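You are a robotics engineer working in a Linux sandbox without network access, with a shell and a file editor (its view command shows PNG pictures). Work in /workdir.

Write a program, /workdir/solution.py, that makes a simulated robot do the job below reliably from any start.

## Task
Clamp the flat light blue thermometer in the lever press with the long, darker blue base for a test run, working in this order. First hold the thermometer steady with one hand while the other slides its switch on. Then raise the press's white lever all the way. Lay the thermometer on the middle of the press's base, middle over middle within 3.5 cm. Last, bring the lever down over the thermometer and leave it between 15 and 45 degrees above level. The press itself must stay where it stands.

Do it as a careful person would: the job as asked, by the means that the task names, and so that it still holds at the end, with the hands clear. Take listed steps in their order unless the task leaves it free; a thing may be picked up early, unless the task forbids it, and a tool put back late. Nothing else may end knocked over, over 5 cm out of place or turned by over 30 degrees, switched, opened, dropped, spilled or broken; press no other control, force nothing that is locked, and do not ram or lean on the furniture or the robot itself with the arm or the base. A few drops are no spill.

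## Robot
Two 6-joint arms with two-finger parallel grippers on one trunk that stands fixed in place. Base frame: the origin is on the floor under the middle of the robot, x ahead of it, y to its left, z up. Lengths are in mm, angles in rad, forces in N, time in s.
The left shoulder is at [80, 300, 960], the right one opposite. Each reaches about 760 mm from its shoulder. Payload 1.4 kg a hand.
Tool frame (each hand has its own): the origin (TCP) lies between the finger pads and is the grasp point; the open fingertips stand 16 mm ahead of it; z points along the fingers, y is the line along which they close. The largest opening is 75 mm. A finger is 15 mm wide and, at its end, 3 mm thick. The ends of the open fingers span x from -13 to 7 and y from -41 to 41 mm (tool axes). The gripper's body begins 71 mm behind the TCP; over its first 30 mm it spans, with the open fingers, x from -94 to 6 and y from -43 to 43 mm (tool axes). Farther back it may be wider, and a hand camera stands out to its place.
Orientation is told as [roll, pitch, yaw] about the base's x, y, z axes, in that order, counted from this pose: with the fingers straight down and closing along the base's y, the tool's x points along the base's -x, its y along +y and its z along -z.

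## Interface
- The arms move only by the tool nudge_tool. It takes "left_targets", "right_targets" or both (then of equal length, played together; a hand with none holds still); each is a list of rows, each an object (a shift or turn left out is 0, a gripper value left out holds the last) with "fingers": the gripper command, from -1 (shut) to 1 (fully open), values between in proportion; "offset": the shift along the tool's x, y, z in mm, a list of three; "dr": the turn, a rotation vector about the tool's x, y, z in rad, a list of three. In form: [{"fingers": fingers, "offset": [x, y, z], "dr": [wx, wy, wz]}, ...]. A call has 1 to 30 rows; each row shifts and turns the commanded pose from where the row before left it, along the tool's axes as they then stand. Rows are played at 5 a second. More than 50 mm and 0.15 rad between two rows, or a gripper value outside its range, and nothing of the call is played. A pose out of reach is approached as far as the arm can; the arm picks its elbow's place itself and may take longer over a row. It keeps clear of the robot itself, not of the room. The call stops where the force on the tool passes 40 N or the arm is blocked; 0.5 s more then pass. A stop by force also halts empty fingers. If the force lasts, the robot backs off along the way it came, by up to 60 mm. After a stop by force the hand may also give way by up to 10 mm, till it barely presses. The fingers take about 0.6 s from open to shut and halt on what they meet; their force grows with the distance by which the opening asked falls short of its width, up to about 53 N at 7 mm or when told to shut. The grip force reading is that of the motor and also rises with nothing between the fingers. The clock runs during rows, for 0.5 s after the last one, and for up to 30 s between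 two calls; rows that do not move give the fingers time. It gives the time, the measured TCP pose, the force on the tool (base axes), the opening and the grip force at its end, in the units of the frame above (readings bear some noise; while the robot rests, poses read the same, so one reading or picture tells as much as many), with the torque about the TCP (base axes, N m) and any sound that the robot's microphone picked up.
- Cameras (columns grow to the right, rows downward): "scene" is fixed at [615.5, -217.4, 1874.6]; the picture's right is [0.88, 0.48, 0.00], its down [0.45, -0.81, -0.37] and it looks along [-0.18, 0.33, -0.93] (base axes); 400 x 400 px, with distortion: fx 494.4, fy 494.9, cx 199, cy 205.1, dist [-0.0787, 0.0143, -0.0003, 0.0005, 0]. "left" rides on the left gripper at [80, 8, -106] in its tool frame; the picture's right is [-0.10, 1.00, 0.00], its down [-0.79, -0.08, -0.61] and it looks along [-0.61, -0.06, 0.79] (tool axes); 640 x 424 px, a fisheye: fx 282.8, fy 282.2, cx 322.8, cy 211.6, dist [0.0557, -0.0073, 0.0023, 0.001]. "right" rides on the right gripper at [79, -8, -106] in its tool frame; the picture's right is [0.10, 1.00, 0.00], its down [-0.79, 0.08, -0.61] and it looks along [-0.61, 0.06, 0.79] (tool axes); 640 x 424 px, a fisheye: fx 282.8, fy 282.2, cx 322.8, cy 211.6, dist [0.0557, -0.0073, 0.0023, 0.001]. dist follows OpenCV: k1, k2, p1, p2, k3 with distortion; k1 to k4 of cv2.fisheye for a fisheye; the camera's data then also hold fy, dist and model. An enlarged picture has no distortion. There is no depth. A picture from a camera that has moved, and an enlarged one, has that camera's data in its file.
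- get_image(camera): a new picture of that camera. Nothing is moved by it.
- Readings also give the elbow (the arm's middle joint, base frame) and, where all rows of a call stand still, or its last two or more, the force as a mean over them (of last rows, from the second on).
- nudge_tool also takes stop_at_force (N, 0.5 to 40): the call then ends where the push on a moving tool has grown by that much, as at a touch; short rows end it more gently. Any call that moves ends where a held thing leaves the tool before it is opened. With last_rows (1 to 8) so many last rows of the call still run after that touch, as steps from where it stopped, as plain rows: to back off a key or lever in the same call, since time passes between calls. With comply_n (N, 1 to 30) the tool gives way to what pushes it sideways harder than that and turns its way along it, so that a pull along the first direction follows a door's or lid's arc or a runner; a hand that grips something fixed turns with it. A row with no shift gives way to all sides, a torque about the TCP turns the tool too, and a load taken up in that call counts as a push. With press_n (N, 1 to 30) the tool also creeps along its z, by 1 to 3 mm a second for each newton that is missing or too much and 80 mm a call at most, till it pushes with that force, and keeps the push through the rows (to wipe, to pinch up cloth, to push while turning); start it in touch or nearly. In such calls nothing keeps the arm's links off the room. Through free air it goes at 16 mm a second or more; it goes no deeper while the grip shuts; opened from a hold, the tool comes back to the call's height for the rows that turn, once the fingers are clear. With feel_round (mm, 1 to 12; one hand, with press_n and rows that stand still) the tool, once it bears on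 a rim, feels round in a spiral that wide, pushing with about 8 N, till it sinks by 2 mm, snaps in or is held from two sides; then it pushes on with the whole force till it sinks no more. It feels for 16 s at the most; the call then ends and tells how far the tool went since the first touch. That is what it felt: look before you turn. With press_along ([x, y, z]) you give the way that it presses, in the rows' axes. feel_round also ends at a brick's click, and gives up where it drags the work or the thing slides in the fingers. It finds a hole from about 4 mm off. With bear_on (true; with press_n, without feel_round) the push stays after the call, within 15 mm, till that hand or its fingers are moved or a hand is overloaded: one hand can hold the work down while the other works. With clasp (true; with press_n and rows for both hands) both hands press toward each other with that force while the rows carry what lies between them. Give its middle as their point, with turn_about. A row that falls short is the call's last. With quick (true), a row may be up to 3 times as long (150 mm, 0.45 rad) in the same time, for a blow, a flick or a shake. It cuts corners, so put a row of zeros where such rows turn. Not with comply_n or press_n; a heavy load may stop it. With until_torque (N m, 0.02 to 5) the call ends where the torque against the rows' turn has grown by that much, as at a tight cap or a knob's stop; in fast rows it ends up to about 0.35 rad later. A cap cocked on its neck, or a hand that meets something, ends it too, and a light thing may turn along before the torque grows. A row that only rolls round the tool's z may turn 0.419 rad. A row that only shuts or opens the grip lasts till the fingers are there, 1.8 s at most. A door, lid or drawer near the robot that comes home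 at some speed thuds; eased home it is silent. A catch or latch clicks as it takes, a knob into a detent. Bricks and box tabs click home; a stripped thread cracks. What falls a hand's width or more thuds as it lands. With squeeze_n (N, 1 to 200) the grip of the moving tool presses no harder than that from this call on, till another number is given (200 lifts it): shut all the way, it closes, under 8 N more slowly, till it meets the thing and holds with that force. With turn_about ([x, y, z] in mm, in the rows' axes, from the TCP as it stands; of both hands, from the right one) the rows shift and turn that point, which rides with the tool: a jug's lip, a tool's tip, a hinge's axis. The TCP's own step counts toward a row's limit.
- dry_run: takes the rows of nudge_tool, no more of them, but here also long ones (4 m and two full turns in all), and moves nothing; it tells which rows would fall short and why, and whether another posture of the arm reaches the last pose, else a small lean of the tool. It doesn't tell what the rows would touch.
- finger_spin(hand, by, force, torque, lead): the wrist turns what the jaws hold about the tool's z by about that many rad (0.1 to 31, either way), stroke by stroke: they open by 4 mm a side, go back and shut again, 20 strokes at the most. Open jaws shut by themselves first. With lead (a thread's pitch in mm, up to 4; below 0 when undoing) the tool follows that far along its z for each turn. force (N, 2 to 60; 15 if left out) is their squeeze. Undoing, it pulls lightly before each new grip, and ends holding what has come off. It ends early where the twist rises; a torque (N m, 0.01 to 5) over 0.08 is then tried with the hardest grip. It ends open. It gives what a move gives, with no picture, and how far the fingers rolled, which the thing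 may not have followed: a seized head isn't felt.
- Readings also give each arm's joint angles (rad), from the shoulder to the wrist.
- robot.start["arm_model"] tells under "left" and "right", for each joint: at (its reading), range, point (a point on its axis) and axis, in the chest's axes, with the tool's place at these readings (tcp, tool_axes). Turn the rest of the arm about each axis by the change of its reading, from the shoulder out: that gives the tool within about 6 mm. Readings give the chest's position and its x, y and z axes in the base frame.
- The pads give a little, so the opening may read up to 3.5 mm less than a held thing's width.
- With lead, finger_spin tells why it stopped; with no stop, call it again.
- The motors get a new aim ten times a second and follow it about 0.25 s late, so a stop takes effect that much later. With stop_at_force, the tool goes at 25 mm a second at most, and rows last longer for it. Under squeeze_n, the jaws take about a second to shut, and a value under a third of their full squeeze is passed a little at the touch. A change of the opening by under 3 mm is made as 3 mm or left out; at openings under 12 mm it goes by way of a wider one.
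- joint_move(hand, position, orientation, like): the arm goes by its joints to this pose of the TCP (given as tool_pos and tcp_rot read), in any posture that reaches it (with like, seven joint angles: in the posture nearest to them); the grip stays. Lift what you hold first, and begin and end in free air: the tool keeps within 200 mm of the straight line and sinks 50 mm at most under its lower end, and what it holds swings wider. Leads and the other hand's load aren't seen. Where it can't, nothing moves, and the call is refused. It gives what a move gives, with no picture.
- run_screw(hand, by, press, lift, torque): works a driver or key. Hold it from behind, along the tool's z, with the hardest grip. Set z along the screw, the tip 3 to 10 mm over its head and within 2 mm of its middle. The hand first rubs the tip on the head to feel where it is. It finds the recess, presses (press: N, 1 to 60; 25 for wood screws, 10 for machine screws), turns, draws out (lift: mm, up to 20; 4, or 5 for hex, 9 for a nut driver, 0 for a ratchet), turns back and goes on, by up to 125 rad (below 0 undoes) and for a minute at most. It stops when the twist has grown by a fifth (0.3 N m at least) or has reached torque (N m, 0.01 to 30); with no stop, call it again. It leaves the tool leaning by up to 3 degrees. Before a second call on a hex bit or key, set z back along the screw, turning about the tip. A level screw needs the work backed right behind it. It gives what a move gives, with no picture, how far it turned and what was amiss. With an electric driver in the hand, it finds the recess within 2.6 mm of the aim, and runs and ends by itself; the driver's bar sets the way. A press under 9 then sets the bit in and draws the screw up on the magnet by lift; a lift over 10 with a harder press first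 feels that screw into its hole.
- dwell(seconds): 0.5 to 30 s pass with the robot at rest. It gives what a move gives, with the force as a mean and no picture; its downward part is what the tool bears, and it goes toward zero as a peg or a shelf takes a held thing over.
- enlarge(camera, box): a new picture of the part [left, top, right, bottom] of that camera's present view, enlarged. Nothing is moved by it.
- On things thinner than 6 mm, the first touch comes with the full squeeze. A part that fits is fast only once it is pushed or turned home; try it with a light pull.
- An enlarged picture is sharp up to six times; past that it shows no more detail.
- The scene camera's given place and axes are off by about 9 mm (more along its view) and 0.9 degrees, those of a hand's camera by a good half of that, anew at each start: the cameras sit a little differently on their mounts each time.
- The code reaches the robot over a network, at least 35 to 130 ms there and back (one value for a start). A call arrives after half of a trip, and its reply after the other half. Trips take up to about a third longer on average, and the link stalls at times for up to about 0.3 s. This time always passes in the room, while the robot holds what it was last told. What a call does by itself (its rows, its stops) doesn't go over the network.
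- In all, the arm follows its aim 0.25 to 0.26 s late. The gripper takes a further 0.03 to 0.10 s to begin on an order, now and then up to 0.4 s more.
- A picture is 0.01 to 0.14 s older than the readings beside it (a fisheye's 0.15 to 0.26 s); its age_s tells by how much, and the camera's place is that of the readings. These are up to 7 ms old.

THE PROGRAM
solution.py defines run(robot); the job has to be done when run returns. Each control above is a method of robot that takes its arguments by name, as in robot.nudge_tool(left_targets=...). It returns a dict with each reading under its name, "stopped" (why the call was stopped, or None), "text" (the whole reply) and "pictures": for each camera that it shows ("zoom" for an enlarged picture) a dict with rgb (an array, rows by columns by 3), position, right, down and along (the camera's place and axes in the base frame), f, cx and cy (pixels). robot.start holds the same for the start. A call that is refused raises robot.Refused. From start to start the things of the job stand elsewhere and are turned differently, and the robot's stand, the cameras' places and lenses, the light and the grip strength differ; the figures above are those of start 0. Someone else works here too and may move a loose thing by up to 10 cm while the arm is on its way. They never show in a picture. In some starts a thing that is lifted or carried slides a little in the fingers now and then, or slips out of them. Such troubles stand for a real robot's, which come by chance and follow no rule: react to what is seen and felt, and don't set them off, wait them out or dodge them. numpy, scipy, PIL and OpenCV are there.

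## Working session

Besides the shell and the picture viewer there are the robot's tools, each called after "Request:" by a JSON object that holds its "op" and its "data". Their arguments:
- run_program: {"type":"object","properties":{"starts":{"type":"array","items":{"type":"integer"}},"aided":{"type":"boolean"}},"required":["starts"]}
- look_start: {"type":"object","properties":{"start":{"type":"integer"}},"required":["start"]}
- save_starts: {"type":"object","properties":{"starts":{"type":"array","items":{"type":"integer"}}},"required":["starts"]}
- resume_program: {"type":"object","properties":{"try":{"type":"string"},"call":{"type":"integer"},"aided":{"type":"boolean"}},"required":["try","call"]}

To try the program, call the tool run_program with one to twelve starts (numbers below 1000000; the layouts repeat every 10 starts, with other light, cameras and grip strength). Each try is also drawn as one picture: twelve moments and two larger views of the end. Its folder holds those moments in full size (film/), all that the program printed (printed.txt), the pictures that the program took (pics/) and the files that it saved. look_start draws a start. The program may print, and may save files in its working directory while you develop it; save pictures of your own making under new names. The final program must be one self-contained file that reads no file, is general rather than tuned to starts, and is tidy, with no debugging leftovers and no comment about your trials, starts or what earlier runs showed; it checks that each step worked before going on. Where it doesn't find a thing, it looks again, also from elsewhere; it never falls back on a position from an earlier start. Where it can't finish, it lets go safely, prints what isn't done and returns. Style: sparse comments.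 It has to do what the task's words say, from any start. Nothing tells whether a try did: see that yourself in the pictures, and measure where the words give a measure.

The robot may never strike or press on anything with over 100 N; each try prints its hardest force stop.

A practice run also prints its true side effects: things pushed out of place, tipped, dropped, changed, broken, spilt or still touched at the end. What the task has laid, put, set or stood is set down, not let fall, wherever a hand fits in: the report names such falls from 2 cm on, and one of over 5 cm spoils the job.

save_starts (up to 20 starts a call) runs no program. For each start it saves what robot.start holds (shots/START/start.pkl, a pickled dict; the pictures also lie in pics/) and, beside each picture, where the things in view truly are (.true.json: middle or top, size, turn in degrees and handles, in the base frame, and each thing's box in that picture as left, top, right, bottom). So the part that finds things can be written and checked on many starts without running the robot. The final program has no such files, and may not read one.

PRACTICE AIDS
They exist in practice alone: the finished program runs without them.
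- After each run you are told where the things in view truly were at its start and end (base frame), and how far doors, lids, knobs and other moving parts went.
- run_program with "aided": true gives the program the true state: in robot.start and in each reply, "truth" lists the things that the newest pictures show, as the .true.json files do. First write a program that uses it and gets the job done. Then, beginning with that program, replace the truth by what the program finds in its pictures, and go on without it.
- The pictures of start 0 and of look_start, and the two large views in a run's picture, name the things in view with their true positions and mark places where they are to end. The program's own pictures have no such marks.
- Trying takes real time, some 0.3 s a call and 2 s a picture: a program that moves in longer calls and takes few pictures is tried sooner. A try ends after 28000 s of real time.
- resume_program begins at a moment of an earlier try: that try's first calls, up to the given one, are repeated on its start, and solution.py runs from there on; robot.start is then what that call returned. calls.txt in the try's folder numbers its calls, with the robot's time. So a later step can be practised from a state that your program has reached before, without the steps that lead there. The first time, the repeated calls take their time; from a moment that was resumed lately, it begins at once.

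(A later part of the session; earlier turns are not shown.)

```bash
cd /workdir && wc -l src/*.py && cat src/a_base.py src/b_shape.py
```

```text
  164 src/a_base.py
  136 src/b_shape.py
  313 src/c_see.py
  210 src/d_move.py
  150 src/e_lever.py
  138 src/f_thermo.py
  400 src/g_job.py
 1511 total
"""Switch the thermometer on and clamp it in the lever press."""
import re
from collections import namedtuple

import cv2
import numpy as np
from scipy.spatial.transform import Rotation

SIDES = ('left', 'right')
OTHER = {'left': 'right', 'right': 'left'}
EX, EY, EZ = np.eye(3)
DOWN = np.diag([-1.0, 1.0, -1.0])
rad, deg, inv = np.radians, np.degrees, np.linalg.inv


class Failed(Exception):
    pass


# ---------------------------------------------------------------- geometry

def norm(v):
    return np.linalg.norm(v, axis=-1)


def unit(v):
    return v / np.maximum(norm(v), 1e-9)[..., None]


def dot(a, b):
    return (a * b).sum(-1)


def vec(*parts):
    return np.stack(np.broadcast_arrays(*parts), -1).astype(float)


def wrap(a):
    return (a + np.pi) % (2 * np.pi) - np.pi


def grid(*axes):
    return [g.ravel() for g in np.meshgrid(*axes, indexing='ij')]


def pose(R=np.eye(3), p=(0, 0, 0)):
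    p = np.asarray(p, float)
    T = np.zeros(np.broadcast_shapes(R.shape[:-2], p.shape[:-1]) + (4, 4))
    T[..., :3, :3], T[..., :3, 3], T[..., 3, 3] = R, p, 1
    return T


def rot(w):
    w = np.array(w, float)
    return Rotation.from_rotvec(w.reshape(-1, 3)).as_matrix().reshape(w.shape + (3,))


def rotvec(T):
    return Rotation.from_matrix(T[..., :3, :3].reshape(-1, 3, 3)).as_rotvec().reshape(T.shape[:-2] + (3,))


def shift(x=0, y=0, z=0):
    return pose(p=vec(x, y, z))


def turn(x=0, y=0, z=0):
    return pose(rot(vec(x, y, z)))


def place(T):
    return T[..., :3, 3]


def heading(T):
    return np.arctan2(T[..., 1, 0], T[..., 0, 0])


def carry(T, points):
    return points @ np.swapaxes(T[..., :3, :3], -1, -2) + T[..., None, :3, 3]


def frame(z, y):
    z = unit(z)
    y = unit(y - z * dot(y, z)[..., None])
    return pose(np.stack(np.broadcast_arrays(np.cross(y, z), y, z), -1))


def leaning(towards, lean, spin=0):
    return turn(z=towards) @ turn(y=-lean) @ pose(DOWN) @ turn(z=spin)


# ---------------------------------------------------------------- arms

STIFFNESS = np.array([80, 80, 80, 10, 10, 10.0])
SLACK = rad([0.2, 0.1, 0.2, 0.28, 0.27, 0.3])  # lag by friction with no load
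HEFT = np.array([0, 29, 21, 7, 7, 7])  # the weight that each joint carries, as if it hung from the hand
FLEX = np.array([0.1, 0.095, 0.1, 0.05, 0.05, 0.06])  # unread bend for each unit of lag


class Arm:
    """Closed-form kinematics; angles are yaw, three pitches, wrist tilt and spin."""

    def __init__(self, start, side):
        model, used = start['arm_model'][side], [0, 1, 3, 4, 5, 6]
        chest = pose(np.array(start['chest axes']).T, start['chest position'])
        pts = carry(chest, np.array(model['point'])[used])
        axes = unit(np.array(model['axis'])[used] @ chest[:3, :3].T)
        tool = chest @ pose(Rotation.from_matrix(np.array(model['tool_axes']).T).as_matrix(), model['tcp'])
        wrist = pts[4] + axes[4] * dot(pts[5] - pts[4], axes[4])
        self.base = np.r_[pts[0, :2], pts[1, 2]]
        self.lengths = norm(np.diff([self.base, pts[1], pts[2], pts[3], wrist], axis=0))
        self.wrist = carry(inv(tool), wrist[None])[0]
        self.low, self.high = np.full(6, -9.0), np.full(6, 9.0)
        q = self.solve(tool)[0]
        sign = np.sign(dot(self.chain(q)[2], axes))
        span = np.array(model['range'])[used] - np.array(model['at'])[used, None]
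        self.low, self.high = np.sort(q[:, None] + sign[:, None] * span).T

    def chain(self, q):
        """Tool pose, joint points and joint axes."""
        c, s = np.cos(q), np.sin(q)
        out, n = vec(c[..., 0], s[..., 0], 0), vec(-s[..., 0], c[..., 0], 0)
        pts = [self.base + 0 * out, self.base + self.lengths[0] * out]
        for length, a in zip(self.lengths[1:], np.moveaxis(np.cumsum(q[..., 1:4], -1), -1, 0)):
            link = np.sin(a)[..., None] * out + np.cos(a)[..., None] * EZ
            pts.append(pts[-1] + length * link)
        tilt = np.cross(n, link)
        z = c[..., 4:5] * link - s[..., 4:5] * n
        x = c[..., 5:] * tilt + s[..., 5:] * np.cross(z, tilt)
        R = np.stack([x, np.cross(z, x), z], -1)
        return (pose(R, pts[-1] - R @ self.wrist), np.stack(pts + pts[-1:], -2),
                np.stack([EZ + 0 * n, n, n, n, tilt, z], -2))

    def tool(self, q):
        return self.chain(q)[0]

    def solve(self, T):
        """Joint angles for tool poses, and whether they are within reach."""
        r0, upper, fore, last = self.lengths
        x, z = T[..., :3, 0], T[..., :3, 2]
        w = place(T) + T[..., :3, :3] @ self.wrist - self.base
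        yaw = np.arctan2(w[..., 1], w[..., 0])
        out, n = vec(np.cos(yaw), np.sin(yaw), 0), vec(-np.sin(yaw), np.cos(yaw), 0)
        link = unit(z - n * dot(z, n)[..., None])
        tilt = np.cross(n, link)
        v = w - last * link - r0 * out
        bend = (dot(v, v) - upper ** 2 - fore ** 2) / (2 * upper * fore)
        elbow = np.arccos(np.clip(bend, -1, 1))
        shoulder = np.arctan2(dot(v, out), v[..., 2]) - np.arctan2(fore * np.sin(elbow), upper + fore * np.cos(elbow))
        q = vec(yaw, shoulder, elbow, wrap(np.arctan2(dot(link, out), link[..., 2]) - shoulder - elbow),
                -np.arcsin(np.clip(dot(z, n), -1, 1)), np.arctan2(dot(x, np.cross(z, tilt)), dot(x, tilt)))
        return q, (np.abs(bend) < 1) & (self.room(q) > 0.06)

    def room(self, q):
        return np.minimum(q - self.low, self.high - q).min(-1)

    def wind_up(self, q, force, at):
        """How far the soft joints must be led to exert a force at a point."""
        _, pts, axes = self.chain(q)
        return dot(np.cross(axes, at[..., None, :] - pts), force[..., None, :]) / 1000 / STIFFNESS

    def drag(self, q, lead=0):
        """How far friction lets the joints lag; it grows with their load."""
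        return SLACK + 0.08 * np.abs(HEFT * self.wind_up(q, EZ, place(self.tool(q) @ shift(z=-110))) + lead)


# ---------------------------------------------------------------- shapes

# Balls (x, y, z, radius) in the tool frame; a finger's y counts from its pad.
FINGER = np.array([
    (3, 2, 13, 3), (-4, 2, 13, 3), (-10, 2, 12, 3), (2, 3, 4, 4), (-8, 3, 4, 4), (-17, 3, 4, 4),
    (1, 4, -8, 5), (-12, 4, -8, 5), (-25, 4, -8, 5), (-1, 6, -21, 7), (-17, 6, -21, 7), (-33, 6, -21, 7),
    (-3, 9, -36, 10), (-22, 9, -36, 10), (-42, 9, -36, 10),
    (-6, 12, -55, 13), (-30, 12, -55, 13), (-54, 12, -55, 13), (-78, 12, -60, 13)], float)
PALM = np.array([(x, y, -82, 18) for x in (-11, -44, -77) for y in (-28, 0, 28)]
                + [(-44, 0, -112, 36), (-44, 0, -150, 38)], float)
CAMERA = np.array([(15, 0, -118, 12), (45, 0, -118, 12), (84, 0, -112, 24)], float)
# Balls on the arm: link, share of its length, height over it, radius.
LINKS = [(3, 1, 67, 40), (3, 0.5, 30, 36), (3, 0, 0, 42), (2, 0.8, 12, 36), (2, 0.6, 23, 36), (2, 0.4, 35, 36),
         (2, 0.2, 46, 38), (2, 0, 15, 50)]
PADS = np.r_[:12, 19:31]
HAND = 2 * len(FINGER) + len(PALM)
COARSE = np.r_[1, 10, 13, 16, 20, 29, 32, 35, 38:47:2, 47:60]


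def hand_balls(gap):
    finger = FINGER + [0, gap / 2, 0, 0]
    return np.vstack([finger, finger * [1, -1, 1, 1], PALM, CAMERA])


ALLOWANCE = np.r_[np.minimum(0.07 * norm(hand_balls(0)[:, :3] - [0, 0, 13]), 14), [14] * len(LINKS)]


def arm_balls(arm, q, gap):
    T, pts, axes = arm.chain(q)
    hand, (j, share, height, radii) = hand_balls(gap), map(np.array, zip(*LINKS))
    link = pts[..., j + 1, :] - pts[..., j, :]
    links = pts[..., j, :] + share[:, None] * link + height[:, None] * np.cross(unit(link), axes[..., j, :])
    return np.concatenate([carry(T, hand[:, :3]), links], -2), np.r_[hand[:, 3], radii]


# Both things have their origin under their middle. The press's x points to its hinge,
# the thermometer's x away from its switch, which slides along -y.
HINGE = np.array([85, 0, 50.0])
BASE_TOP, LEVER_UP, SWITCH_WAY = 14, rad(80), 13


def lever_frame(angle):
    return shift(*HINGE) @ turn(y=angle)


def parts(kind, joint):
    """Rounded boxes: colour, whether it moves, middle, half sizes, edge radius."""
    if kind == 'press':
        rows = [('blue', 0, (0, 0, 7), (100, 40, 7), 6),
                ('blue', 0, (84.2, 18.2, 35), (13.8, 3.7, 25), 2),
                ('blue', 0, (84.2, -18.2, 35), (13.8, 3.7, 25), 2),
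                ('white', 1, (-87.5, 0, 0), (97.5, 11.1, 6.5), 4.8),
                (None, 1, (-50, 0, -20), (12, 12, 14), 2)]
        rows += [(None, 0, (35 + 20 * x, 20 * y, 17), (18 - 14.5 * abs(x), 18 - 14.5 * abs(y), 3), 0)
                 for x, y in ((1, 0), (-1, 0), (0, 1), (0, -1))]
    else:
        rows = [('blue', 0, (0, 0, 11), (55, 22, 11), 9.4),
                ('dark', 0, (-35, 0, 22.3), (8, 13, 0), 0),
                ('dark', 0, (5.2, 0, 22.3), (10.1, 18.1, 0), 0),
                (None, 0, (-35, 6.5 - joint, 27), (7, 5.8, 5), 2)]
    return [(colour, moves, (lever_frame(joint) if moves else np.eye(4)) @ shift(*middle), np.array(half, float), r)
            for colour, moves, middle, half, r in rows]


def distance(boxes, T, points):
    """Signed distance from points to the nearest of the boxes of a thing at T."""
    best = np.inf
    for _, _, B, half, r in boxes:
        d = np.abs(carry(inv(T @ B), points)) - (half - r)
        best = np.minimum(best, norm(np.maximum(d, 0)) + np.minimum(d.max(-1), 0) - r)
    return best


def ray_entry(box, eye, points):
    local = carry(inv(box[2]), np.vstack([eye, points]))
    d = local[1:] - local[0] + 1e-9
    a, b = (-box[3] - 1 - local[0]) / d, (box[3] + 1 - local[0]) / d
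    enter, leave = np.minimum(a, b).max(1), np.maximum(a, b).min(1)
    return np.where(np.maximum(enter, 0) < leave, enter, np.inf)


def box_edges(half, r, eye, spacing):
    """Rows of point, outward normal and tangent on the outline of a rounded box."""
    inner, rows = half - r, []
    for a in np.flatnonzero(inner >= 2):
        b = [k for k in range(3) if k != a]
        n = max(2, int(2 * inner[a] / (spacing if r else spacing / 2)))
        along = ((np.arange(n) + 0.5) / n * 2 - 1) * (inner[a] - (0 if r else 1.5))
        for corner in np.array([(1, 1), (1, -1), (-1, 1), (-1, -1)]):
            if r:
                d = eye[b] - inner[b] * corner
                angles = np.arctan2(d[1], d[0]) + np.array([1, -1]) * np.arccos(min(1, r / norm(d)))
                normals = [m for m in vec(np.cos(angles), np.sin(angles)) if (m * corner >= 0).all()]
            else:
                normals = [np.array([corner[0], 0.0])] if corner[1] > 0 else []
            for m in normals:
                block = np.zeros((n, 3, 3))
                block[:, 0, a], block[:, 2, a] = along, 1
                block[:, 0, b], block[:, 1, b] = inner[b] * corner + r * m, m
                rows.append(block)
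    return np.concatenate(rows) if rows else np.zeros((0, 3, 3))


def outline(kind, joint, eye, spacing=4.0):
    """The edges that show from eye, with their colours and whether they are on the lever."""
    boxes = parts(kind, joint)
    edges, colours, moving = [], [], []
    for i, (colour, moves, B, half, r) in enumerate(boxes):
        if colour is None:
            continue
        e = box_edges(half, r, carry(inv(B), eye[None])[0], spacing) @ B[:3, :3].T
        e[:, 0] += place(B)
        sight = unit(eye - e[:, 0])
        e = e[(np.abs(dot(e[:, 2], sight)) < 0.96) & ((sight[:, 2] > 0.17) | (r > 0))]
        for j, other in enumerate(boxes):
            if j != i and other[3][2] > 0 and (r or j):
                entry = ray_entry(other, eye, e[:, 0])
                e = e[np.isinf(entry) if other[0] in (colour, None) else entry > 1]
        edges.append(e)
        colours += [colour] * len(e)
        moving += [moves] * len(e)
    return np.concatenate(edges), np.array(colours), np.array(moving, bool)


def finger_outline(gap):
    line = np.array([(-44, 2.1, -27), (-34, 1.7, -13), (-25, 1.8, 0), (-12, 0, 14), (-4, 0, 16), (5.9, 0, 16),
                     (5.9, 2.9, 16), (6, 4.3, 8), (6, 5.8, 0), (6, 7.4, -10), (6, 11.5, -20), (6, 15.7, -30),
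                     (6, 19.9, -40), (6, 23.1, -48)]) + [0, gap / 2, 0]
    step = np.diff(line, axis=0)
    points = np.vstack([line[:-1] + t * step for t in (0.17, 0.5, 0.83)])
    tangents = np.tile(unit(step), (3, 1))
    one = np.stack([points, np.cross(tangents, points - [80, 0, -106]), tangents], 1)
    one[:, 1] = unit(one[:, 1])
    return np.concatenate([one, one * [1, -1, 1]])
```

```bash
cd /workdir && cat src/c_see.py
```

```text
# ---------------------------------------------------------------- seeing

class View:
    """A picture, with the arm's joint angles if it is a hand camera's."""

    def __init__(self, picture, side='scene', arm=None, q=None):
        self.side, self.q = side, q
        axes = np.column_stack([picture['right'], picture['down'], picture['along']])
        self.given = pose(Rotation.from_matrix(axes).as_matrix(), picture['position'])
        self.mount = None if arm is None else inv(arm.tool(q)) @ self.given
        self.focal = np.array([picture['f'], picture.get('fy') or picture['f']])
        self.centre = np.array([picture['cx'], picture['cy']])
        self.dist, self.fisheye = picture.get('dist'), picture.get('model') == 'fisheye'
        rgb = np.asarray(picture['rgb'], np.float32) + 10
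        blue, light = np.log(rgb[..., 2] / rgb[..., 0]), np.log(rgb.mean(2))
        self.maps = {'blue': blue, 'white': light - blue, 'dark': -0.5 * light,
                     'green': np.log(rgb[..., 1] / rgb[..., 0])}
        rows, cols = np.indices(blue.shape)
        self.clear = np.pad(np.full_like(blue, 1000)[2:-2, 2:-2], 2)  # how far the view is free of the robot
        if self.fisheye:
            self.clear[np.hypot(cols - self.centre[0], rows - self.centre[1]) > 320] = 0

    def pixels(self, points):
        k, xy, z = self.dist, points[..., :2], points[..., 2]
        if self.fisheye:
            r = np.maximum(norm(xy), 1e-9)
            t = np.minimum(np.arctan2(r, z), 1.5)
            scale = t * np.polyval([*k[3::-1], 1], t * t) / r
        else:
            scale = 1 / np.maximum(z, 1)
            if k is not None:
                scale = scale * np.polyval([k[1], k[0], 1], np.minimum(dot(xy, xy) * scale ** 2, 1))
        return xy * scale[..., None] * self.focal + self.centre

    def at(self, image, uv):
        lookup = uv.astype(np.float32).reshape(len(uv), -1, 2)
        return cv2.remap(image, lookup, None, cv2.INTER_LINEAR).reshape(uv.shape[:-1])

    def shows(self, uv, depth=990):
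        return self.at(self.clear, uv) > depth

    def hide(self, centres, radii):
        for c, r in zip(centres, radii):
            if c[2] > r / 2:
                u, v = self.pixels(c)
                size = self.focal[0] * np.arcsin(min(1, r / norm(c)))
                ball = cv2.circle(self.clear.copy(), (int(u), int(v)), int(1.1 * size + 2), min(norm(c), 500), -1)
                self.clear = np.minimum(self.clear, ball)

    def find_edges(self, M, edges, colours, shaded, reach):
        """For each model edge point the strongest edge across it, within reach pixels; any contrast will do if shaded."""
        uv, out, along = (self.pixels(carry(M, edges[:, 0] + 0.1 * d)) for d in (0, edges[:, 1], edges[:, 2]))
        n = unit((along - uv)[:, ::-1] * [1, -1])
        n *= np.sign(dot(out - uv, n))[:, None]
        steps = np.arange(-reach - 3, reach + 3.01, 0.5)
        lines = uv[:, None] + steps[:, None] * n[:, None]
        profiles = {c: cv2.GaussianBlur(self.at(self.maps[c], lines), (0, 1), 1.6) for c in ('blue', 'white', 'dark')}
        drops = {c: (p[:, :-4] - p[:, 4:])[:, 4:-4] for c, p in profiles.items()}
        drop, steps = sum((colours == c)[:, None] * d for c, d in drops.items()), steps[6:-6]
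        drop = np.where(shaded[:, None], 2.5 * np.hypot(drops['blue'], drops['dark']), drop)
        j = (drop * np.exp(-0.5 * (steps / (1.2 * reach)) ** 2))[:, 1:-1].argmax(1) + 1
        a, b, c = (drop[np.arange(len(j)), j + d] for d in (-1, 0, 1))
        found = uv + (steps[j] + 0.5 * np.clip(0.5 * (a - c) / np.minimum(a - 2 * b + c, -1e-6), -1, 1))[:, None] * n
        depth = np.where(shaded, np.minimum(norm(carry(M, edges[:, 0])) + 25, 990), 990)
        shown = self.shows(uv, depth)
        return found, n, shown & self.shows(found, depth) & (b > 0.09) & (b >= a) & (b >= c), shown


# What is estimated: the errors of the arms and cameras, the counter's height and the two things.
JOINTS = {'left': np.r_[0:6], 'right': np.r_[12:18]}
MOUNT = {'left': np.r_[6:12], 'right': np.r_[18:24], 'scene': np.r_[24:30]}
TOP, LEVER = 30, 34
THING = {'press': np.r_[31:35], 'thermometer': np.r_[35:41]}
ARM_DOUBT = np.r_[rad([0.6, 1.2, 1.5, 3, 2, 2]), [0.007] * 3, 4.5, 3, 5.5]
ARM_DRIFT = rad([0.1, 0.2, 0.25, 0.4, 0.3, 0.3])
MAP = np.meshgrid(np.arange(200, 850, 5), np.arange(-550, 550, 5), indexing='ij')
FOOTPRINT = vec(*grid([-46, -23, 0, 23, 46], [-13, 13]), 11)  # the thermometer as balls of radius 11
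MARKS = np.array([[(bx, y, 22), (ox, y, 22)] for bx, ox in ((-17, -35), (-17, 5), (25, 5), (-48, -35))
                  for y in (-9, 0, 9)] + [[(25, 0, 22), (42, 0, 22)]], float)


class World:
    """Kalman filter fed by fitting the things' outlines to pictures."""

    def __init__(self, arms, top):
        self.arms, self.switch, self.postures = arms, 0, {}
        self.x = np.zeros(41)
        self.x[TOP] = top
        self.P = np.diag(np.r_[ARM_DOUBT, ARM_DOUBT, [0.011] * 3, 7, 7, 12, 40, np.ones(10)] ** 2)

    @property
    def top(self):
        return self.x[TOP]

    def joint(self, kind):
        return np.clip(self.x[LEVER], 0, LEVER_UP) if kind == 'press' else self.switch

    def thing(self, kind, x=None):
        x = self.x if x is None else x
        v = np.moveaxis(x[..., THING[kind]], -1, 0)
        T = shift(v[0], v[1], x[..., TOP]) @ turn(z=v[2])
        return T if kind == 'press' else T @ shift(z=v[3]) @ turn(v[4], v[5])

    def camera(self, view, x=None):
        x = self.x if x is None else x
        e = x[..., MOUNT[view.side]]
        mount = view.given if view.side == 'scene' else view.mount
        T = pose(rot(e[..., :3]) @ mount[:3, :3], place(mount) + e[..., 3:])
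        return T if view.side == 'scene' else self.arms[view.side].tool(view.q + x[..., JOINTS[view.side]]) @ T

    def doubt(self, index, spread, value=None):
        """Forget what was known of these numbers."""
        self.P[index, :] = self.P[:, index] = 0
        self.P[index, index] = np.square(spread)
        if value is not None:
            self.x[index] = value

    def put(self, T, loose=False):
        """Expect the thermometer near T, lying flat unless loose."""
        tilt = rotvec(turn(z=-heading(T)) @ T)[:2]
        value = [*place(T)[:2], heading(T), *((place(T)[2] - self.top, *tilt) if loose else (0, 0, 0))]
        self.doubt(THING['thermometer'], [40, 40, 0.3, *((8, 0.12, 0.12) if loose else (0.2, 0.003, 0.003))], value)

    def relative(self, view, kind, x):
        if kind == 'fingers':
            return inv(self.camera(view, x)) @ self.arms[view.side].tool(view.q + x[..., JOINTS[view.side]])
        return inv(self.camera(view, x)) @ self.thing(kind, x)

    def edges(self, kind, x, eye):
        """A thing's outline, allowing for the other thing before or behind it."""
        joint = {'press': x[LEVER], 'thermometer': self.switch}
        edges, colours, moving = outline(kind, joint.pop(kind), eye)
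        other, = joint
        points = carry(inv(self.thing(other, x)) @ self.thing(kind, x), np.vstack([eye, edges[:, 0] + edges[:, 1]]))
        entry = np.array([ray_entry(box, points[0], points[1:]) for box in parts(other, joint[other])])
        if kind == 'thermometer':
            colours = np.where((colours == 'blue') & np.isfinite(entry[0]), 'white', colours)
        shown = (entry[1:5].min(0) if kind == 'thermometer' else entry[0]) > 1
        return edges[shown], colours[shown], moving[shown]

    def fit(self, view, kind, guess, reach_mm, gap=75):
        """Share of the outline that fits, number of fitting points, and the updated state."""
        index = MOUNT[view.side]
        if kind != 'fingers':
            index = np.r_[index, JOINTS.get(view.side, []), TOP, THING[kind]].astype(int)
        prior = self.P[np.ix_(index, index)]
        prior_inv, probe = inv(prior), np.minimum(np.sqrt(np.diag(prior)), 0.1) / 100
        x, lead = self.x.copy(), guess
        pixel = view.focal[0] / max(norm(place(self.relative(view, kind, guess))), 140)
        noise = max(0.7, 0.45 * pixel)
        for reach in np.maximum(np.array([1, 0.6, 0.4, 0.25, 0.15]) * reach_mm * pixel, 3):
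            M = self.relative(view, kind, lead)
            if kind == 'fingers':
                edges = finger_outline(gap)
                colours, moving = np.full(len(edges), 'dark'), np.zeros(len(edges), bool)
            else:
                edges, colours, moving = self.edges(kind, lead, place(inv(M)))
            if len(edges) < 25:
                return 0, 0, None
            shaded = (colours == 'dark' if kind == 'thermometer' else moving) & view.fisheye
            found, n, ok, shown = view.find_edges(M, edges, colours, shaded, reach)
            if ok.sum() < 25:
                return 0, 0, None
            on_lever = carry(inv(lever_frame(lead[LEVER])), edges[ok, 0])

            def misfit(x):
                points = np.where(moving[ok, None], carry(lever_frame(x[..., LEVER]), on_lever), edges[ok, 0])
                return dot(view.pixels(carry(self.relative(view, kind, x), points)) - found[ok], n[ok])

            soft = max(noise, reach / 5)
            x, r = lead.copy(), misfit(lead)
            for _ in range(4):
                nearby = np.tile(x, (len(index), 1))
                nearby[np.arange(len(index)), index] += probe
                slope = (misfit(nearby) - r) / probe[:, None]
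                weighted = slope / (soft ** 2 + r ** 2) / 2
                info = weighted @ slope.T + prior_inv
                x[index] -= np.linalg.solve(info, weighted @ r + prior_inv @ (x - self.x)[index])
                r = misfit(x)
            lead = x
        change = (x - self.x)[index]
        if change @ prior_inv @ change > 30:
            return 0, 0, None
        good = (np.abs(r) < 1.6 * noise).sum()
        gain = self.P[:, index] @ prior_inv
        state = self.x + gain @ change, self.P - gain @ (prior - inv(info)) @ gain.T
        return good / (shown.sum() + 0.15 * (shown & shaded).sum()), good, state

    def search(self, view, kind, start, radius, turns):
        """States with the thing where its colours match best around its place in the state start."""
        T, camera, step = self.thing(kind, start), self.camera(view, start), 3
        n, pad = int(radius / step), 42
        xs = np.arange(-n - pad, n + pad + 1) * step
        layers, peaks = {}, []

        def window(colour, p):
            z = round(p[2] / 6) * 6
            if z not in layers:
                layers[z] = view.pixels(carry(inv(camera), place(T) + vec(xs[:, None], xs, z)))
            if (colour, z) not in layers:
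                layers[colour, z] = np.where(view.shows(layers[z]), view.at(view.maps[colour], layers[z]), np.nan)
            i, j = np.rint(p[:2] / step).astype(int) + pad
            return layers[colour, z][i:i + 2 * n + 1, j:j + 2 * n + 1]

        for a in turns:
            R = turn(z=a) @ pose(T[:3, :3])
            eye = (place(camera) - place(T)) @ R[:3, :3]
            edges, colours, _ = outline(kind, self.joint(kind), eye, 10)
            edges, colours = edges[colours != 'dark'], list(colours[colours != 'dark'])
            pairs = edges[:, :1] + np.array([[-4], [4]]) * edges[:, 1:2]
            if kind == 'thermometer':
                pairs, colours = np.concatenate([pairs, MARKS]), colours + ['blue'] * len(MARKS)
            score = 0
            for k, ((p, q), colour) in enumerate(zip(carry(R, pairs), colours)):
                contrast = np.clip(window(colour, p) - window(colour, q), -0.3, 0.3)
                if kind == 'thermometer' and k < len(edges):  # bluer than the counter, less so than the press
                    contrast = np.maximum(contrast, -0.6 * contrast)
                score = score + np.where(np.isnan(contrast), 0, contrast - 0.1)
            i, j = np.unravel_index(score.argmax(), score.shape)
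            peaks.append((score[i, j], (i - n) * step, (j - n) * step, a))
        guesses = []
        for _, *move in sorted(peaks, reverse=True):
            x = start.copy()
            x[THING[kind][:3]] += move
            if len(guesses) < 3 and all(norm((x - g)[THING[kind][:3]] * [1, 1, 80]) > 15 for g in guesses):
                guesses.append(x)
        return guesses

    def adopt(self, view, kind, guesses, needed, reach=8, gap=75):
        """Take over the best fit from these guesses and tell its share, or 0 if it is too poor."""
        share, good, state = max((self.fit(view, kind, g, reach, gap) for g in guesses), key=lambda f: f[0] * f[1])
        if share < needed or good < min(40, 66 * needed):
            return 0
        self.x, self.P = state[0], (state[1] + state[1].T) / 2
        return share

    def loosen(self, kind, guess=None):
        """Allow for a thing having been moved since it was last seen, maybe to a guessed place."""
        if guess is not None:
            self.x[THING[kind]] = guess
        T = self.thing(kind)
        if kind == 'press':
            self.doubt(THING[kind][:3], [40, 40, 0.3])
        else:
            near = distance(parts('press', self.joint('press')), self.thing('press'), carry(T, FOOTPRINT)).min() < 14
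            self.put(T, near or T[2, 3] > self.top + 4)

    def see(self, view, kind, radius, swing, needed):
        """Update from a picture; the thing may be radius mm and swing rad off."""
        if view.side != 'scene':
            way = norm(view.q - self.postures.get(view.side, view.q))
            self.P[JOINTS[view.side], JOINTS[view.side]] += (0.6 + 2 * way) * ARM_DRIFT ** 2
            self.postures[view.side] = view.q
        self.P[THING[kind][:3], THING[kind][:3]] += np.square([0.4, 0.4, 0.003])
        unmoved = self.x.copy(), self.P.copy()
        if radius > 20:
            self.loosen(kind)
        turns = np.linspace(-swing, swing, int(swing / rad(2)) | 1)
        guesses = [self.x] + self.search(view, kind, self.x, radius, turns)
        if kind == 'press' and view.fisheye:
            starts = np.tile(self.x, (14, 1))
            starts[:2, JOINTS[view.side][1]] += rad([-1, 1])
            starts[2:, THING[kind][:2]] += [(r * np.cos(a), r * np.sin(a)) for r in (8, 15) for a in r + np.arange(6) * np.pi / 3]
            guesses += [*starts] + [self.search(view, kind, start, radius, turns)[0] for start in starts[:2]]
        if kind == 'thermometer' and swing > np.pi / 2:
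            guesses += [g + np.pi * (np.arange(len(g)) == THING[kind][2]) for g in guesses[1:]]
        share = self.adopt(view, kind, guesses, needed)
        if radius > 20:
            # A thing that has stayed in its place tells the errors of this camera and its arm.
            moved, (self.x, self.P) = (self.x, self.P), unmoved
            if share and not self.adopt(view, kind, moved[:1], 0.9 * share):
                self.x, self.P = moved
        return share > 0

    def see_lever(self, view):
        """The lever is near where it was left, unless the picture clearly says otherwise."""
        before = self.x, self.P.copy()
        guesses = np.tile(self.x, (20, 1))
        guesses[:, LEVER] = np.r_[self.x[LEVER] + rad([-5, -2.5, 0, 2.5, 5]), np.linspace(0, LEVER_UP, 15)]
        self.doubt(LEVER, rad(4))
        share = self.adopt(view, 'press', guesses[:5], 0.57)
        near, (self.x, self.P) = (self.x, self.P), before
        self.doubt(LEVER, 1)
        if share < 0.9 and self.adopt(view, 'press', guesses[5:], max(0.8 if view.fisheye else 0.66, share + 0.08)):
            return True
        self.x, self.P = near
        return share > 0

    def see_fingers(self, view, gap):
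        guesses = [self.x.copy() for _ in range(7)]
        for g, move in zip(guesses[1:], np.vstack([np.eye(3), -np.eye(3)])):
            g[MOUNT[view.side][3:]] += 7 * move
        return self.adopt(view, 'fingers', guesses, 0.55, 10, gap)

    def sample(self, view, colour, points):
        uv = view.pixels(carry(inv(self.camera(view)), points))
        return np.where(view.shows(uv), view.at(view.maps[colour], uv), np.nan)

    def display_contrast(self, view):
        patch = vec(*grid(np.arange(0, 10.5), np.arange(-12, 12.5)), 22.3)
        dark = self.sample(view, 'dark', carry(self.thing('thermometer'), patch))
        return 2 * np.subtract(*np.percentile(dark, [92, 30]))

    def bare_counter(self, view):
        """Which cells of the map look like the counter around the two things."""
        points = vec(*MAP, self.top)
        look = np.dstack([self.sample(view, colour, points) for colour in ('blue', 'green', 'dark')])
        look = cv2.medianBlur(np.nan_to_num(look, nan=9), 5)
        press, body = (distance(parts(kind, 0), self.thing(kind), points) for kind in THING)
        usual = np.median(look[np.abs(np.minimum(press, body) - 35) < 15], 0)
        return (np.abs(look - usual) < [0.08, 0.06, 0.17]).all(-1) | (body < 22)
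```

```bash
cd /workdir && cat src/d_move.py
```

```text
# ---------------------------------------------------------------- moving

def rows_between(T):
    step = inv(T[:-1]) @ T[1:]
    return place(step), rotvec(step)


def resample(way, n):
    along = np.r_[0, np.cumsum(norm(np.diff(way, axis=0)) + 1e-9)]
    return vec(*(np.interp(np.linspace(0, along[-1], n + 1), along, column) for column in way.T))


class Body:
    """The robot and what it knows of its surroundings. Angles and poses are the true ones as far as known."""

    def __init__(self, robot):
        self.robot, self.state = robot, dict(robot.start)
        self.arms = {side: Arm(robot.start, side) for side in SIDES}
        self.world = World(self.arms, min(robot.start[side + '_tool_pos'][2] for side in SIDES))
        self.aim = {side: self.reading(side) for side in SIDES}
        self.rest, self.adrift = {}, set(SIDES)
        self.front, self.back, self.bare = 0, np.inf, None
        self.rng, self.setbacks = np.random.default_rng(0), 0

    def whim(self, shape):
        """Noise for the planners' costs, so that what has failed is not planned the same way again."""
        return min(self.setbacks, 3) * self.rng.random(shape)

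    def reading(self, side):
        R = Rotation.from_euler('xyz', self.state[side + '_tcp_rot']).as_matrix() @ DOWN
        return self.arms[side].solve(pose(R, self.state[side + '_tool_pos']))[0]

    def offset(self, side):
        return self.world.x[JOINTS[side]]

    def q(self, side):
        read = self.reading(side)
        lag, drag = self.aim[side] - read, self.arms[side].drag(read)
        return read + self.offset(side) - FLEX * (lag - np.clip(lag, -drag, drag))

    def tool(self, side):
        return self.arms[side].tool(self.q(side))

    def gap(self, side):
        return self.state[side + '_finger_gap']

    def balls(self, side):
        return arm_balls(self.arms[side], self.q(side), self.gap(side))

    def send(self, ways, pace=1.0, gaps=None, rest=0, **options):
        """Lead arms through lists of joint angles; False if the call fell short or was stopped."""
        ways = {side: np.vstack([self.aim[side], np.array(way) - self.offset(side)]) for side, way in ways.items()}
        for n in range(1, 400):
            steps = {side: rows_between(self.arms[side].tool(resample(way, n))) for side, way in ways.items()}
            if all(norm(p).max() < 40 * pace and norm(w).max() < 0.14 * pace for p, w in steps.values()):
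                break
        rows = {}
        for side, (p, w) in steps.items():
            rows[side] = [{'offset': a.tolist(), 'dr': b.tolist()} for a, b in zip(p, w)] + [{} for _ in range(rest)]
            if side in (gaps or {}):
                rows[side][0]['fingers'] = float(np.clip(gaps[side] / 37.5 - 1, -1, 1))
        for i in range(0, n + rest, 30):
            reply = self.robot.nudge_tool(**{side + '_targets': r[i:i + 30] for side, r in rows.items()}, **options)
            self.state.update(reply)
            short = re.search(r'row (\d+):.*short by', reply['text'])
            played = i + (int(short[1]) - 0.5 if short else 30)
            self.aim.update({side: resample(way, 2 * n)[int(2 * min(played, n))] for side, way in ways.items()})
            if reply['stopped']:
                self.aim = {side: self.reading(side) for side in SIDES}
            if short or reply['stopped']:
                self.adrift.update(SIDES if reply['stopped'] else ways)
                return False
        return True

    def restate(self, side):
        """After a halt the aim is known only roughly: set it anew to where the hand is."""
        if side in self.adrift:
            aim, (position, orientation) = self.reading(side), (self.state[side + key] for key in ('_tool_pos', '_tcp_rot'))
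            self.state.update(self.robot.joint_move(hand=side, position=list(position), orientation=list(orientation)))
            self.aim[side] = aim
            self.adrift.discard(side)

    def led(self, side):
        return self.aim[side] + self.offset(side)

    def fingers(self, side, gap, force=200):
        self.send({side: [self.led(side)]}, gaps={side: gap}, rest=5 if force < 200 else 3, squeeze_n=force)

    def follow(self, side, way, pace):
        last = way[-1] - (way[-2] if len(way) > 1 else self.q(side))
        return self.send({side: [*way[:-1], way[-1] + self.arms[side].drag(way[-1]) * np.clip(last / rad(1), -1, 1)]}, pace)

    def settle(self, side, T, within=1.5):
        """Work off what the joints' friction leaves short of T."""
        goal = self.arms[side].solve(T)[0]
        drag = self.arms[side].drag(goal)
        for _ in range(5):
            if norm(place(self.tool(side)) - place(T)) < within:
                return True
            miss, lag = goal - self.q(side), self.led(side) - self.q(side)
            lead = np.sign(miss) * np.clip(lag * np.sign(miss), 0.6 * drag, 3 * drag)
            self.send({side: [np.where(np.abs(miss) > rad(0.1), goal + lead, self.led(side))]})
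        return norm(place(self.tool(side)) - place(T)) < 3.5 * within

    def line(self, side, T, pace=0.4):
        arm, start = self.arms[side], self.tool(side)
        t = np.linspace(0, 1, 7)[1:, None]
        R = start[:3, :3] @ rot(t * rotvec(inv(start) @ T))
        points = place(start) + t * (place(T) - place(start))
        way = arm.solve(pose(R, points))[0]
        way = way[np.logical_and.accumulate((norm(place(arm.tool(way)) - points) < 3) & (arm.room(way) > 0))]
        return len(way) > 0 and self.follow(side, way, pace) and len(way) == len(points)

    def scene(self, lever=None, thermometer=None):
        """Boxes and poses of the two things, as they are or as they will be."""
        w = self.world
        return {'press': (parts('press', w.joint('press') if lever is None else lever), w.thing('press')),
                'thermometer': (parts('thermometer', w.switch), w.thing('thermometer') if thermometer is None else thermometer)}

    def room(self, side, q, gap, scene=None, touch=(), other=None):
        """Least distance of the arm to anything, less an allowance that grows away from the fingertips."""
        centres, radii = arm_balls(self.arms[side], q, gap)
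        height = centres[..., 2] - self.world.top
        clutter = np.maximum(height - 70, np.minimum(self.back - centres[..., 0], 430 - np.abs(centres[..., 1])))
        clutter[..., PADS] = np.inf
        if 'counter' in touch:
            height[..., PADS] = np.inf
        d = np.minimum(height, clutter)
        for kind, (boxes, T) in (self.scene() if scene is None else scene).items():
            near = distance(boxes, T, centres)
            if kind in touch:
                near[..., PADS] = np.inf
            d = np.minimum(d, near)
        least = (d - radii - ALLOWANCE).min(-1)
        return least if other is None else np.minimum(least, apart((centres, radii), other))

    def route(self, side, goal, gap):
        """A short way through free air, straight or by one or two via points."""
        arm, start, other = self.arms[side], self.q(side), self.balls(OTHER[side])

        def room(q):
            return np.where(arm.room(q) > 0.02, self.room(side, q, gap, other=other), -50)

        ends = np.minimum(room(np.array([start, goal])) - 1.5, 22)

        def around(q, n):
            T = arm.tool(q) @ shift(z=-self.rng.uniform(0, 90, n))
            via, ok = arm.solve(pose(p=self.rng.normal([-20, 0, 50], [35, 35, 45], (n, 3))) @ T)
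            return via[ok & (room(via) > 15)]

        ways = [np.array([start, goal])]
        first, second, middle = around(start, 40), around(goal, 40), around((start + goal) / 2, 40)
        ways += [np.array([start, via, goal]) for via in (*first, *second, *middle)]
        ways += [np.array([start, a, b, goal]) for a, b in zip(first, second)]
        ways += [np.array([start, a, self.rest.get(side, m), b, goal]) for a, m, b in zip(first, middle, second)]
        best = (-np.inf,)
        for way in sorted(ways, key=lambda w: norm(np.diff(w, axis=0)).sum()):
            q = resample(way, 30)
            gone = norm(place(arm.tool(q))[:, None] - place(arm.tool(q[[0, -1]])))
            free = room(q)
            spare = (free - np.minimum((ends + 0.3 * gone).min(1), 22)).min()
            if spare > 0:
                return way[1:]
            if free.min() > min(ends.min(), 0) - 5:
                best = max(best, (spare, way), key=lambda b: b[0])
        if len(best) == 1:
            raise Failed(f'no free way for the {side} hand')
        return best[1][1:]

    def travel(self, side, T, gap=75):
        goal = self.arms[side].solve(T)[0]
        if abs(gap - self.gap(side)) > 4:
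            self.fingers(side, gap)
        for _ in range(2):
            if self.follow(side, self.route(side, goal, gap), 0.8):
                return
        raise Failed(f'the {side} hand was held up on its way')

    def view(self, side, near=None, size=0):
        """A new picture with the robot's own parts masked; the scene camera's is enlarged around near."""
        if side != 'scene':
            view = View(self.robot.get_image(camera=side)['pictures'][side], side, self.arms[side], self.reading(side))
        elif near is None:
            view = View(self.robot.get_image(camera='scene')['pictures']['scene'])
        else:
            whole = View(self.robot.start['pictures']['scene'])
            local = carry(inv(self.world.camera(whole)), near[None])[0]
            half = max(34, size * whole.focal[0] / local[2])
            middle = np.clip(whole.pixels(local), half, np.array(whole.clear.shape[::-1]) - half)
            box = [int(v) for v in (*(middle - half), *(middle + half))]
            view = View(self.robot.enlarge(camera='scene', box=box)['pictures']['zoom'])
        for arm in SIDES:
            centres, radii = self.balls(arm)
            count = HAND if arm == side else len(radii)
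            view.hide(carry(inv(self.world.camera(view)), centres[:count]), radii[:count])
        return view


def coarse(arm, q, gap):
    centres, radii = arm_balls(arm, q, gap)
    return centres[..., COARSE, :], radii[COARSE] + 6


def apart(a, b):
    """Least distance between two arms' balls, less an allowance."""
    ca, cb = (np.float32(c - [500, 0, 1000]) for c in (a[0], b[0]))
    square = dot(ca, ca)[..., None] + dot(cb, cb)[..., None, :] - 2 * ca @ np.swapaxes(cb, -1, -2)
    return (np.sqrt(np.abs(square)) - np.float32(1.1 * (a[1][:, None] + b[1]) + 4)).min((-1, -2))
```

```bash
cd /workdir && cat src/f_thermo.py
```

```text
# ---------------------------------------------------------------- planning the thermometer

BODY_GAP, PINCH_GAP, CARRY_HEIGHT, HOVER, LEG_COST = 60, 56, 14, 30, 2.0


def grasps(along=(-30, 0, 16, 33)):
    """Grips across the thermometer's width, in its own frame, and their costs."""
    x, roll, pitch, flip = grid(along, rad([-10, 0, 10]), rad(np.arange(-45, 46, 15)), [0, np.pi])
    F = turn(x=roll) @ turn(y=pitch) @ pose(DOWN) @ turn(z=flip) @ shift(4, 0, -9)
    balls = hand_balls(BODY_GAP)[PADS]
    lowest = (carry(F, balls[:, :3])[..., 2] - balls[:, 3]).min(-1)
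    return shift(x, 0, np.where(roll, -0.5, 2) - lowest) @ F, 0.8 * pitch ** 2 + np.abs(x) / 70 + 5 * np.abs(roll)


def pinches():
    """Rolled grips with one finger low at the body's side and the other's tip behind the switch."""
    pitch, flip = grid(rad(np.arange(-50, 51, 5)), [0, np.pi])
    F = turn(x=rad(25)) @ turn(y=pitch) @ pose(DOWN) @ turn(z=flip)
    corners = carry(F, vec([6, -11], np.cos(flip)[:, None] * PINCH_GAP / 2, 16))
    low, middle = corners[np.arange(len(F)), corners[..., 2].argmin(1)], corners.mean(1)
    x = middle[:, 0] + 0.6 * np.minimum(np.abs(pitch) / rad(30), 1) * (low[:, 0] - middle[:, 0])
    return shift(-35 - x, 19.5 - low[:, 1], 26.5 - low[:, 2]) @ F, 1.5 * pitch ** 2


def reach(body, side, X, grips, gap, margin=0):
    """Joint angles and cost of each grip with the thermometer at each of the poses X."""
    arm, T = body.arms[side], X[:, None] @ grips[0]
    q, ok = arm.solve(T)
    ok &= arm.solve(shift(z=HOVER + 6) @ T)[1] & (q[..., 2] > 0.25)
    room = body.room(side, q[ok], gap, {'press': body.scene()['press']}, touch=['counter'])
    awkward = 2 * np.maximum(0.7 - q[ok, 2], 0) + 4 * np.maximum(0.35 - arm.room(q[ok]), 0) + 0.3 * q[ok, 4] ** 2
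    cost = np.full(ok.shape, np.inf)
    cost[ok] = np.where(room > margin, awkward + np.maximum(1 - room / 20, 0), np.inf)
    return q, cost + grips[1] + 0.5 * body.whim(len(grips[1]))


def switch_options(body, X):
    """For each pose the cost of working the switch there, with the holding hand and the two grips."""
    hold, pinch = grasps([33]), pinches()
    hands = [(carry(G, hand_balls(gap)[:, :3]) + [500, 0, 1000], hand_balls(gap)[:, 3])
             for G, gap in ((hold[0][:, None], 44), (pinch[0][None], PINCH_GAP))]
    space = apart(*hands)
    pair = np.where(space > 0, np.maximum(1 - space / 15, 0), np.inf)
    best = [(np.inf,)] * len(X)
    for holder in SIDES:
        qh, ch = reach(body, holder, X, hold, BODY_GAP)
        qp, cp = reach(body, OTHER[holder], X, pinch, PINCH_GAP)
        total = ch[:, :, None] + cp[:, None] + pair
        for i in np.flatnonzero(np.isfinite(total).any((1, 2))):
            h, p = np.unravel_index(total[i].argmin(), pair.shape)
            arms = arm_balls(body.arms[holder], qh[i, h], 44), arm_balls(body.arms[OTHER[holder]], qp[i, p], PINCH_GAP)
            if total[i, h, p] < best[i][0] and apart(*arms) > 0:
                best[i] = (total[i, h, p], holder, hold[0][h], pinch[0][p])
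    return best


def work_spots(body):
    """Free places on the counter for the thermometer, and their costs."""
    x, y, a = grid(np.arange(body.front + 15, body.back, 22), np.arange(-330, 331, 33), rad(np.arange(0, 360, 20)))
    X = shift(x, y, body.world.top) @ turn(z=a)
    points = carry(X, FOOTPRINT)
    cells = [np.clip((points[..., k] - MAP[k].min()) // 5, 0, MAP[k].shape[k] - 1).astype(int) for k in (0, 1)]
    free = 5 * cv2.distanceTransform(np.uint8(body.bare), cv2.DIST_L2, 5)[cells[0], cells[1]].min(1) - 11
    gap = distance(*body.scene(0)['press'], points).min(1) - 11
    ok = (points[..., 0].min(1) > body.front - 15) & (points[..., 0].max(1) < body.back) & (gap > 30)
    cost = 2.5 * np.maximum(1 - gap / 110, 0) + 10 * np.maximum(1 - free / 25, 0) + np.maximum(body.front + 50 - x, 0) / 100
    return X[ok], cost[ok]


def beds(body):
    """Places on the middle of the press's base: flat across it if may be, else resting on its ring."""
    a = rad(np.arange(0, 360, 10))
    across = np.abs(np.sin(a))
    flat = across > 0.85
    x, z = np.where(flat, 35 - 49 / np.maximum(across, 0.85), -10), np.where(flat, 0, 4)
    return body.world.thing('press') @ shift(x, 0, BASE_TOP + z) @ turn(z=a), np.where(flat, 6 * (1 - across), 7)


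def carry_way(body, side, G, start, goal):
    """Joint angles that carry the thermometer low and level from start to goal, or None."""
    arm, press, rng = body.arms[side], body.scene()['press'], body.rng
    first, last = (np.r_[place(T)[:2], 80 * heading(T)] for T in (start, goal))
    ends = np.tile([first, last], (300, 1, 1))
    ends[:, 1, 2] = first[2] + 80 * wrap((last - first)[2] / 80)
    ends[3::4, 1, 2] -= 160 * np.pi * np.sign(ends[0, 1, 2] - first[2])
    ways = np.array([[1, 0], [0.8, 0.2], [0.2, 0.8], [0, 1]]) @ ends
    ways[:, 1:3] += np.linspace(0, 1, 300)[:, None, None] * (rng.normal(0, 80, (300, 1, 3)) + rng.normal(0, 45, (300, 2, 3)))
    x, y, a = np.array([resample(way, 24) for way in ways]).transpose(2, 0, 1)
    X = shift(x, y, max(start[2, 3], goal[2, 3]) + CARRY_HEIGHT) @ turn(z=a / 80)
    q, ok = arm.solve(X @ G)
    ok = ok.all(1) & (np.abs(np.diff(q, axis=1)).max((1, 2)) < 0.6) & (x.min(1) > min(body.front, first[0]) - 10)
    X, q, points = X[ok], q[ok], carry(X[ok], FOOTPRINT)
    room = np.minimum(body.room(side, q, 44, {'press': press}) + 2, distance(*press, points).min(-1) - 13)
    room = np.minimum(room, np.maximum(body.back, points[:, :1, :, 0].max(-1)) + 5 - points[..., 0].max(-1))
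    cost = norm(np.diff(ways[ok], axis=1)).sum(1) - 15 * np.minimum(room, 15).mean(1)
    free = np.flatnonzero(room.min(1) > 0)
    return q[free[cost[free].argmin()]] if len(free) else None


def plan_leg(body, goals, goal_cost, stay=np.inf):
    """Hand, grip and place of the first of up to three moves to the cheapest goal; None if staying is cheaper."""
    spots, spot_cost = work_spots(body)
    start, grips = body.world.thing('thermometer'), grasps()
    X, end = np.concatenate([goals, spots]), np.r_[goal_cost, np.full(len(spots), np.inf)]
    options = {side: reach(body, side, np.concatenate([start[None], X]), grips, BODY_GAP) for side in SIDES}
    cost = np.hstack([options[side][1] for side in SIDES])
    q = np.hstack([options[side][0] for side in SIDES])
    value = end
    for _ in range(2):
        onward = (cost[1:] + (cost[1:] + value[:, None]).min(0)).min(1) + LEG_COST
        value = np.minimum(end, onward + np.r_[np.full(len(goals), np.inf), 0.5 * spot_cost])
    total = cost[0] + cost[1:] + value[:, None] + LEG_COST + 0.15 * norm(q[1:] - q[0])
    total[norm(q[1:] - q[0]) < 0.15] += 3
    for _ in range(40):
        i, j = np.unravel_index(total.argmin(), total.shape)
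        if total[i, j] >= stay:
            break
        side, G = SIDES[j // len(grips[0])], grips[0][j % len(grips[0])]
        if carry_way(body, side, G, start, X[i]) is not None:
            plan_leg.info = total[i, j], cost[0, j], cost[1 + i, j], value[i], i < len(goals)
            return side, G, X[i]
        total[i, j] = np.inf
        total[i] += 0.3
        total[:, j] += 0.3
    if np.isinf(stay):
        raise Failed('the thermometer is out of reach')
    return None


def plan_switch(body):
    """A move that brings the thermometer to a better place, or else None, and the grips for switching it here."""
    here, = switch_options(body, body.world.thing('thermometer')[None])
    spots, cost = work_spots(body)
    cost = cost + [option[0] for option in switch_options(body, spots)]
    best = np.argsort(cost)[:150]
    return plan_leg(body, spots[best], cost[best], here[0]), here[1:]
```

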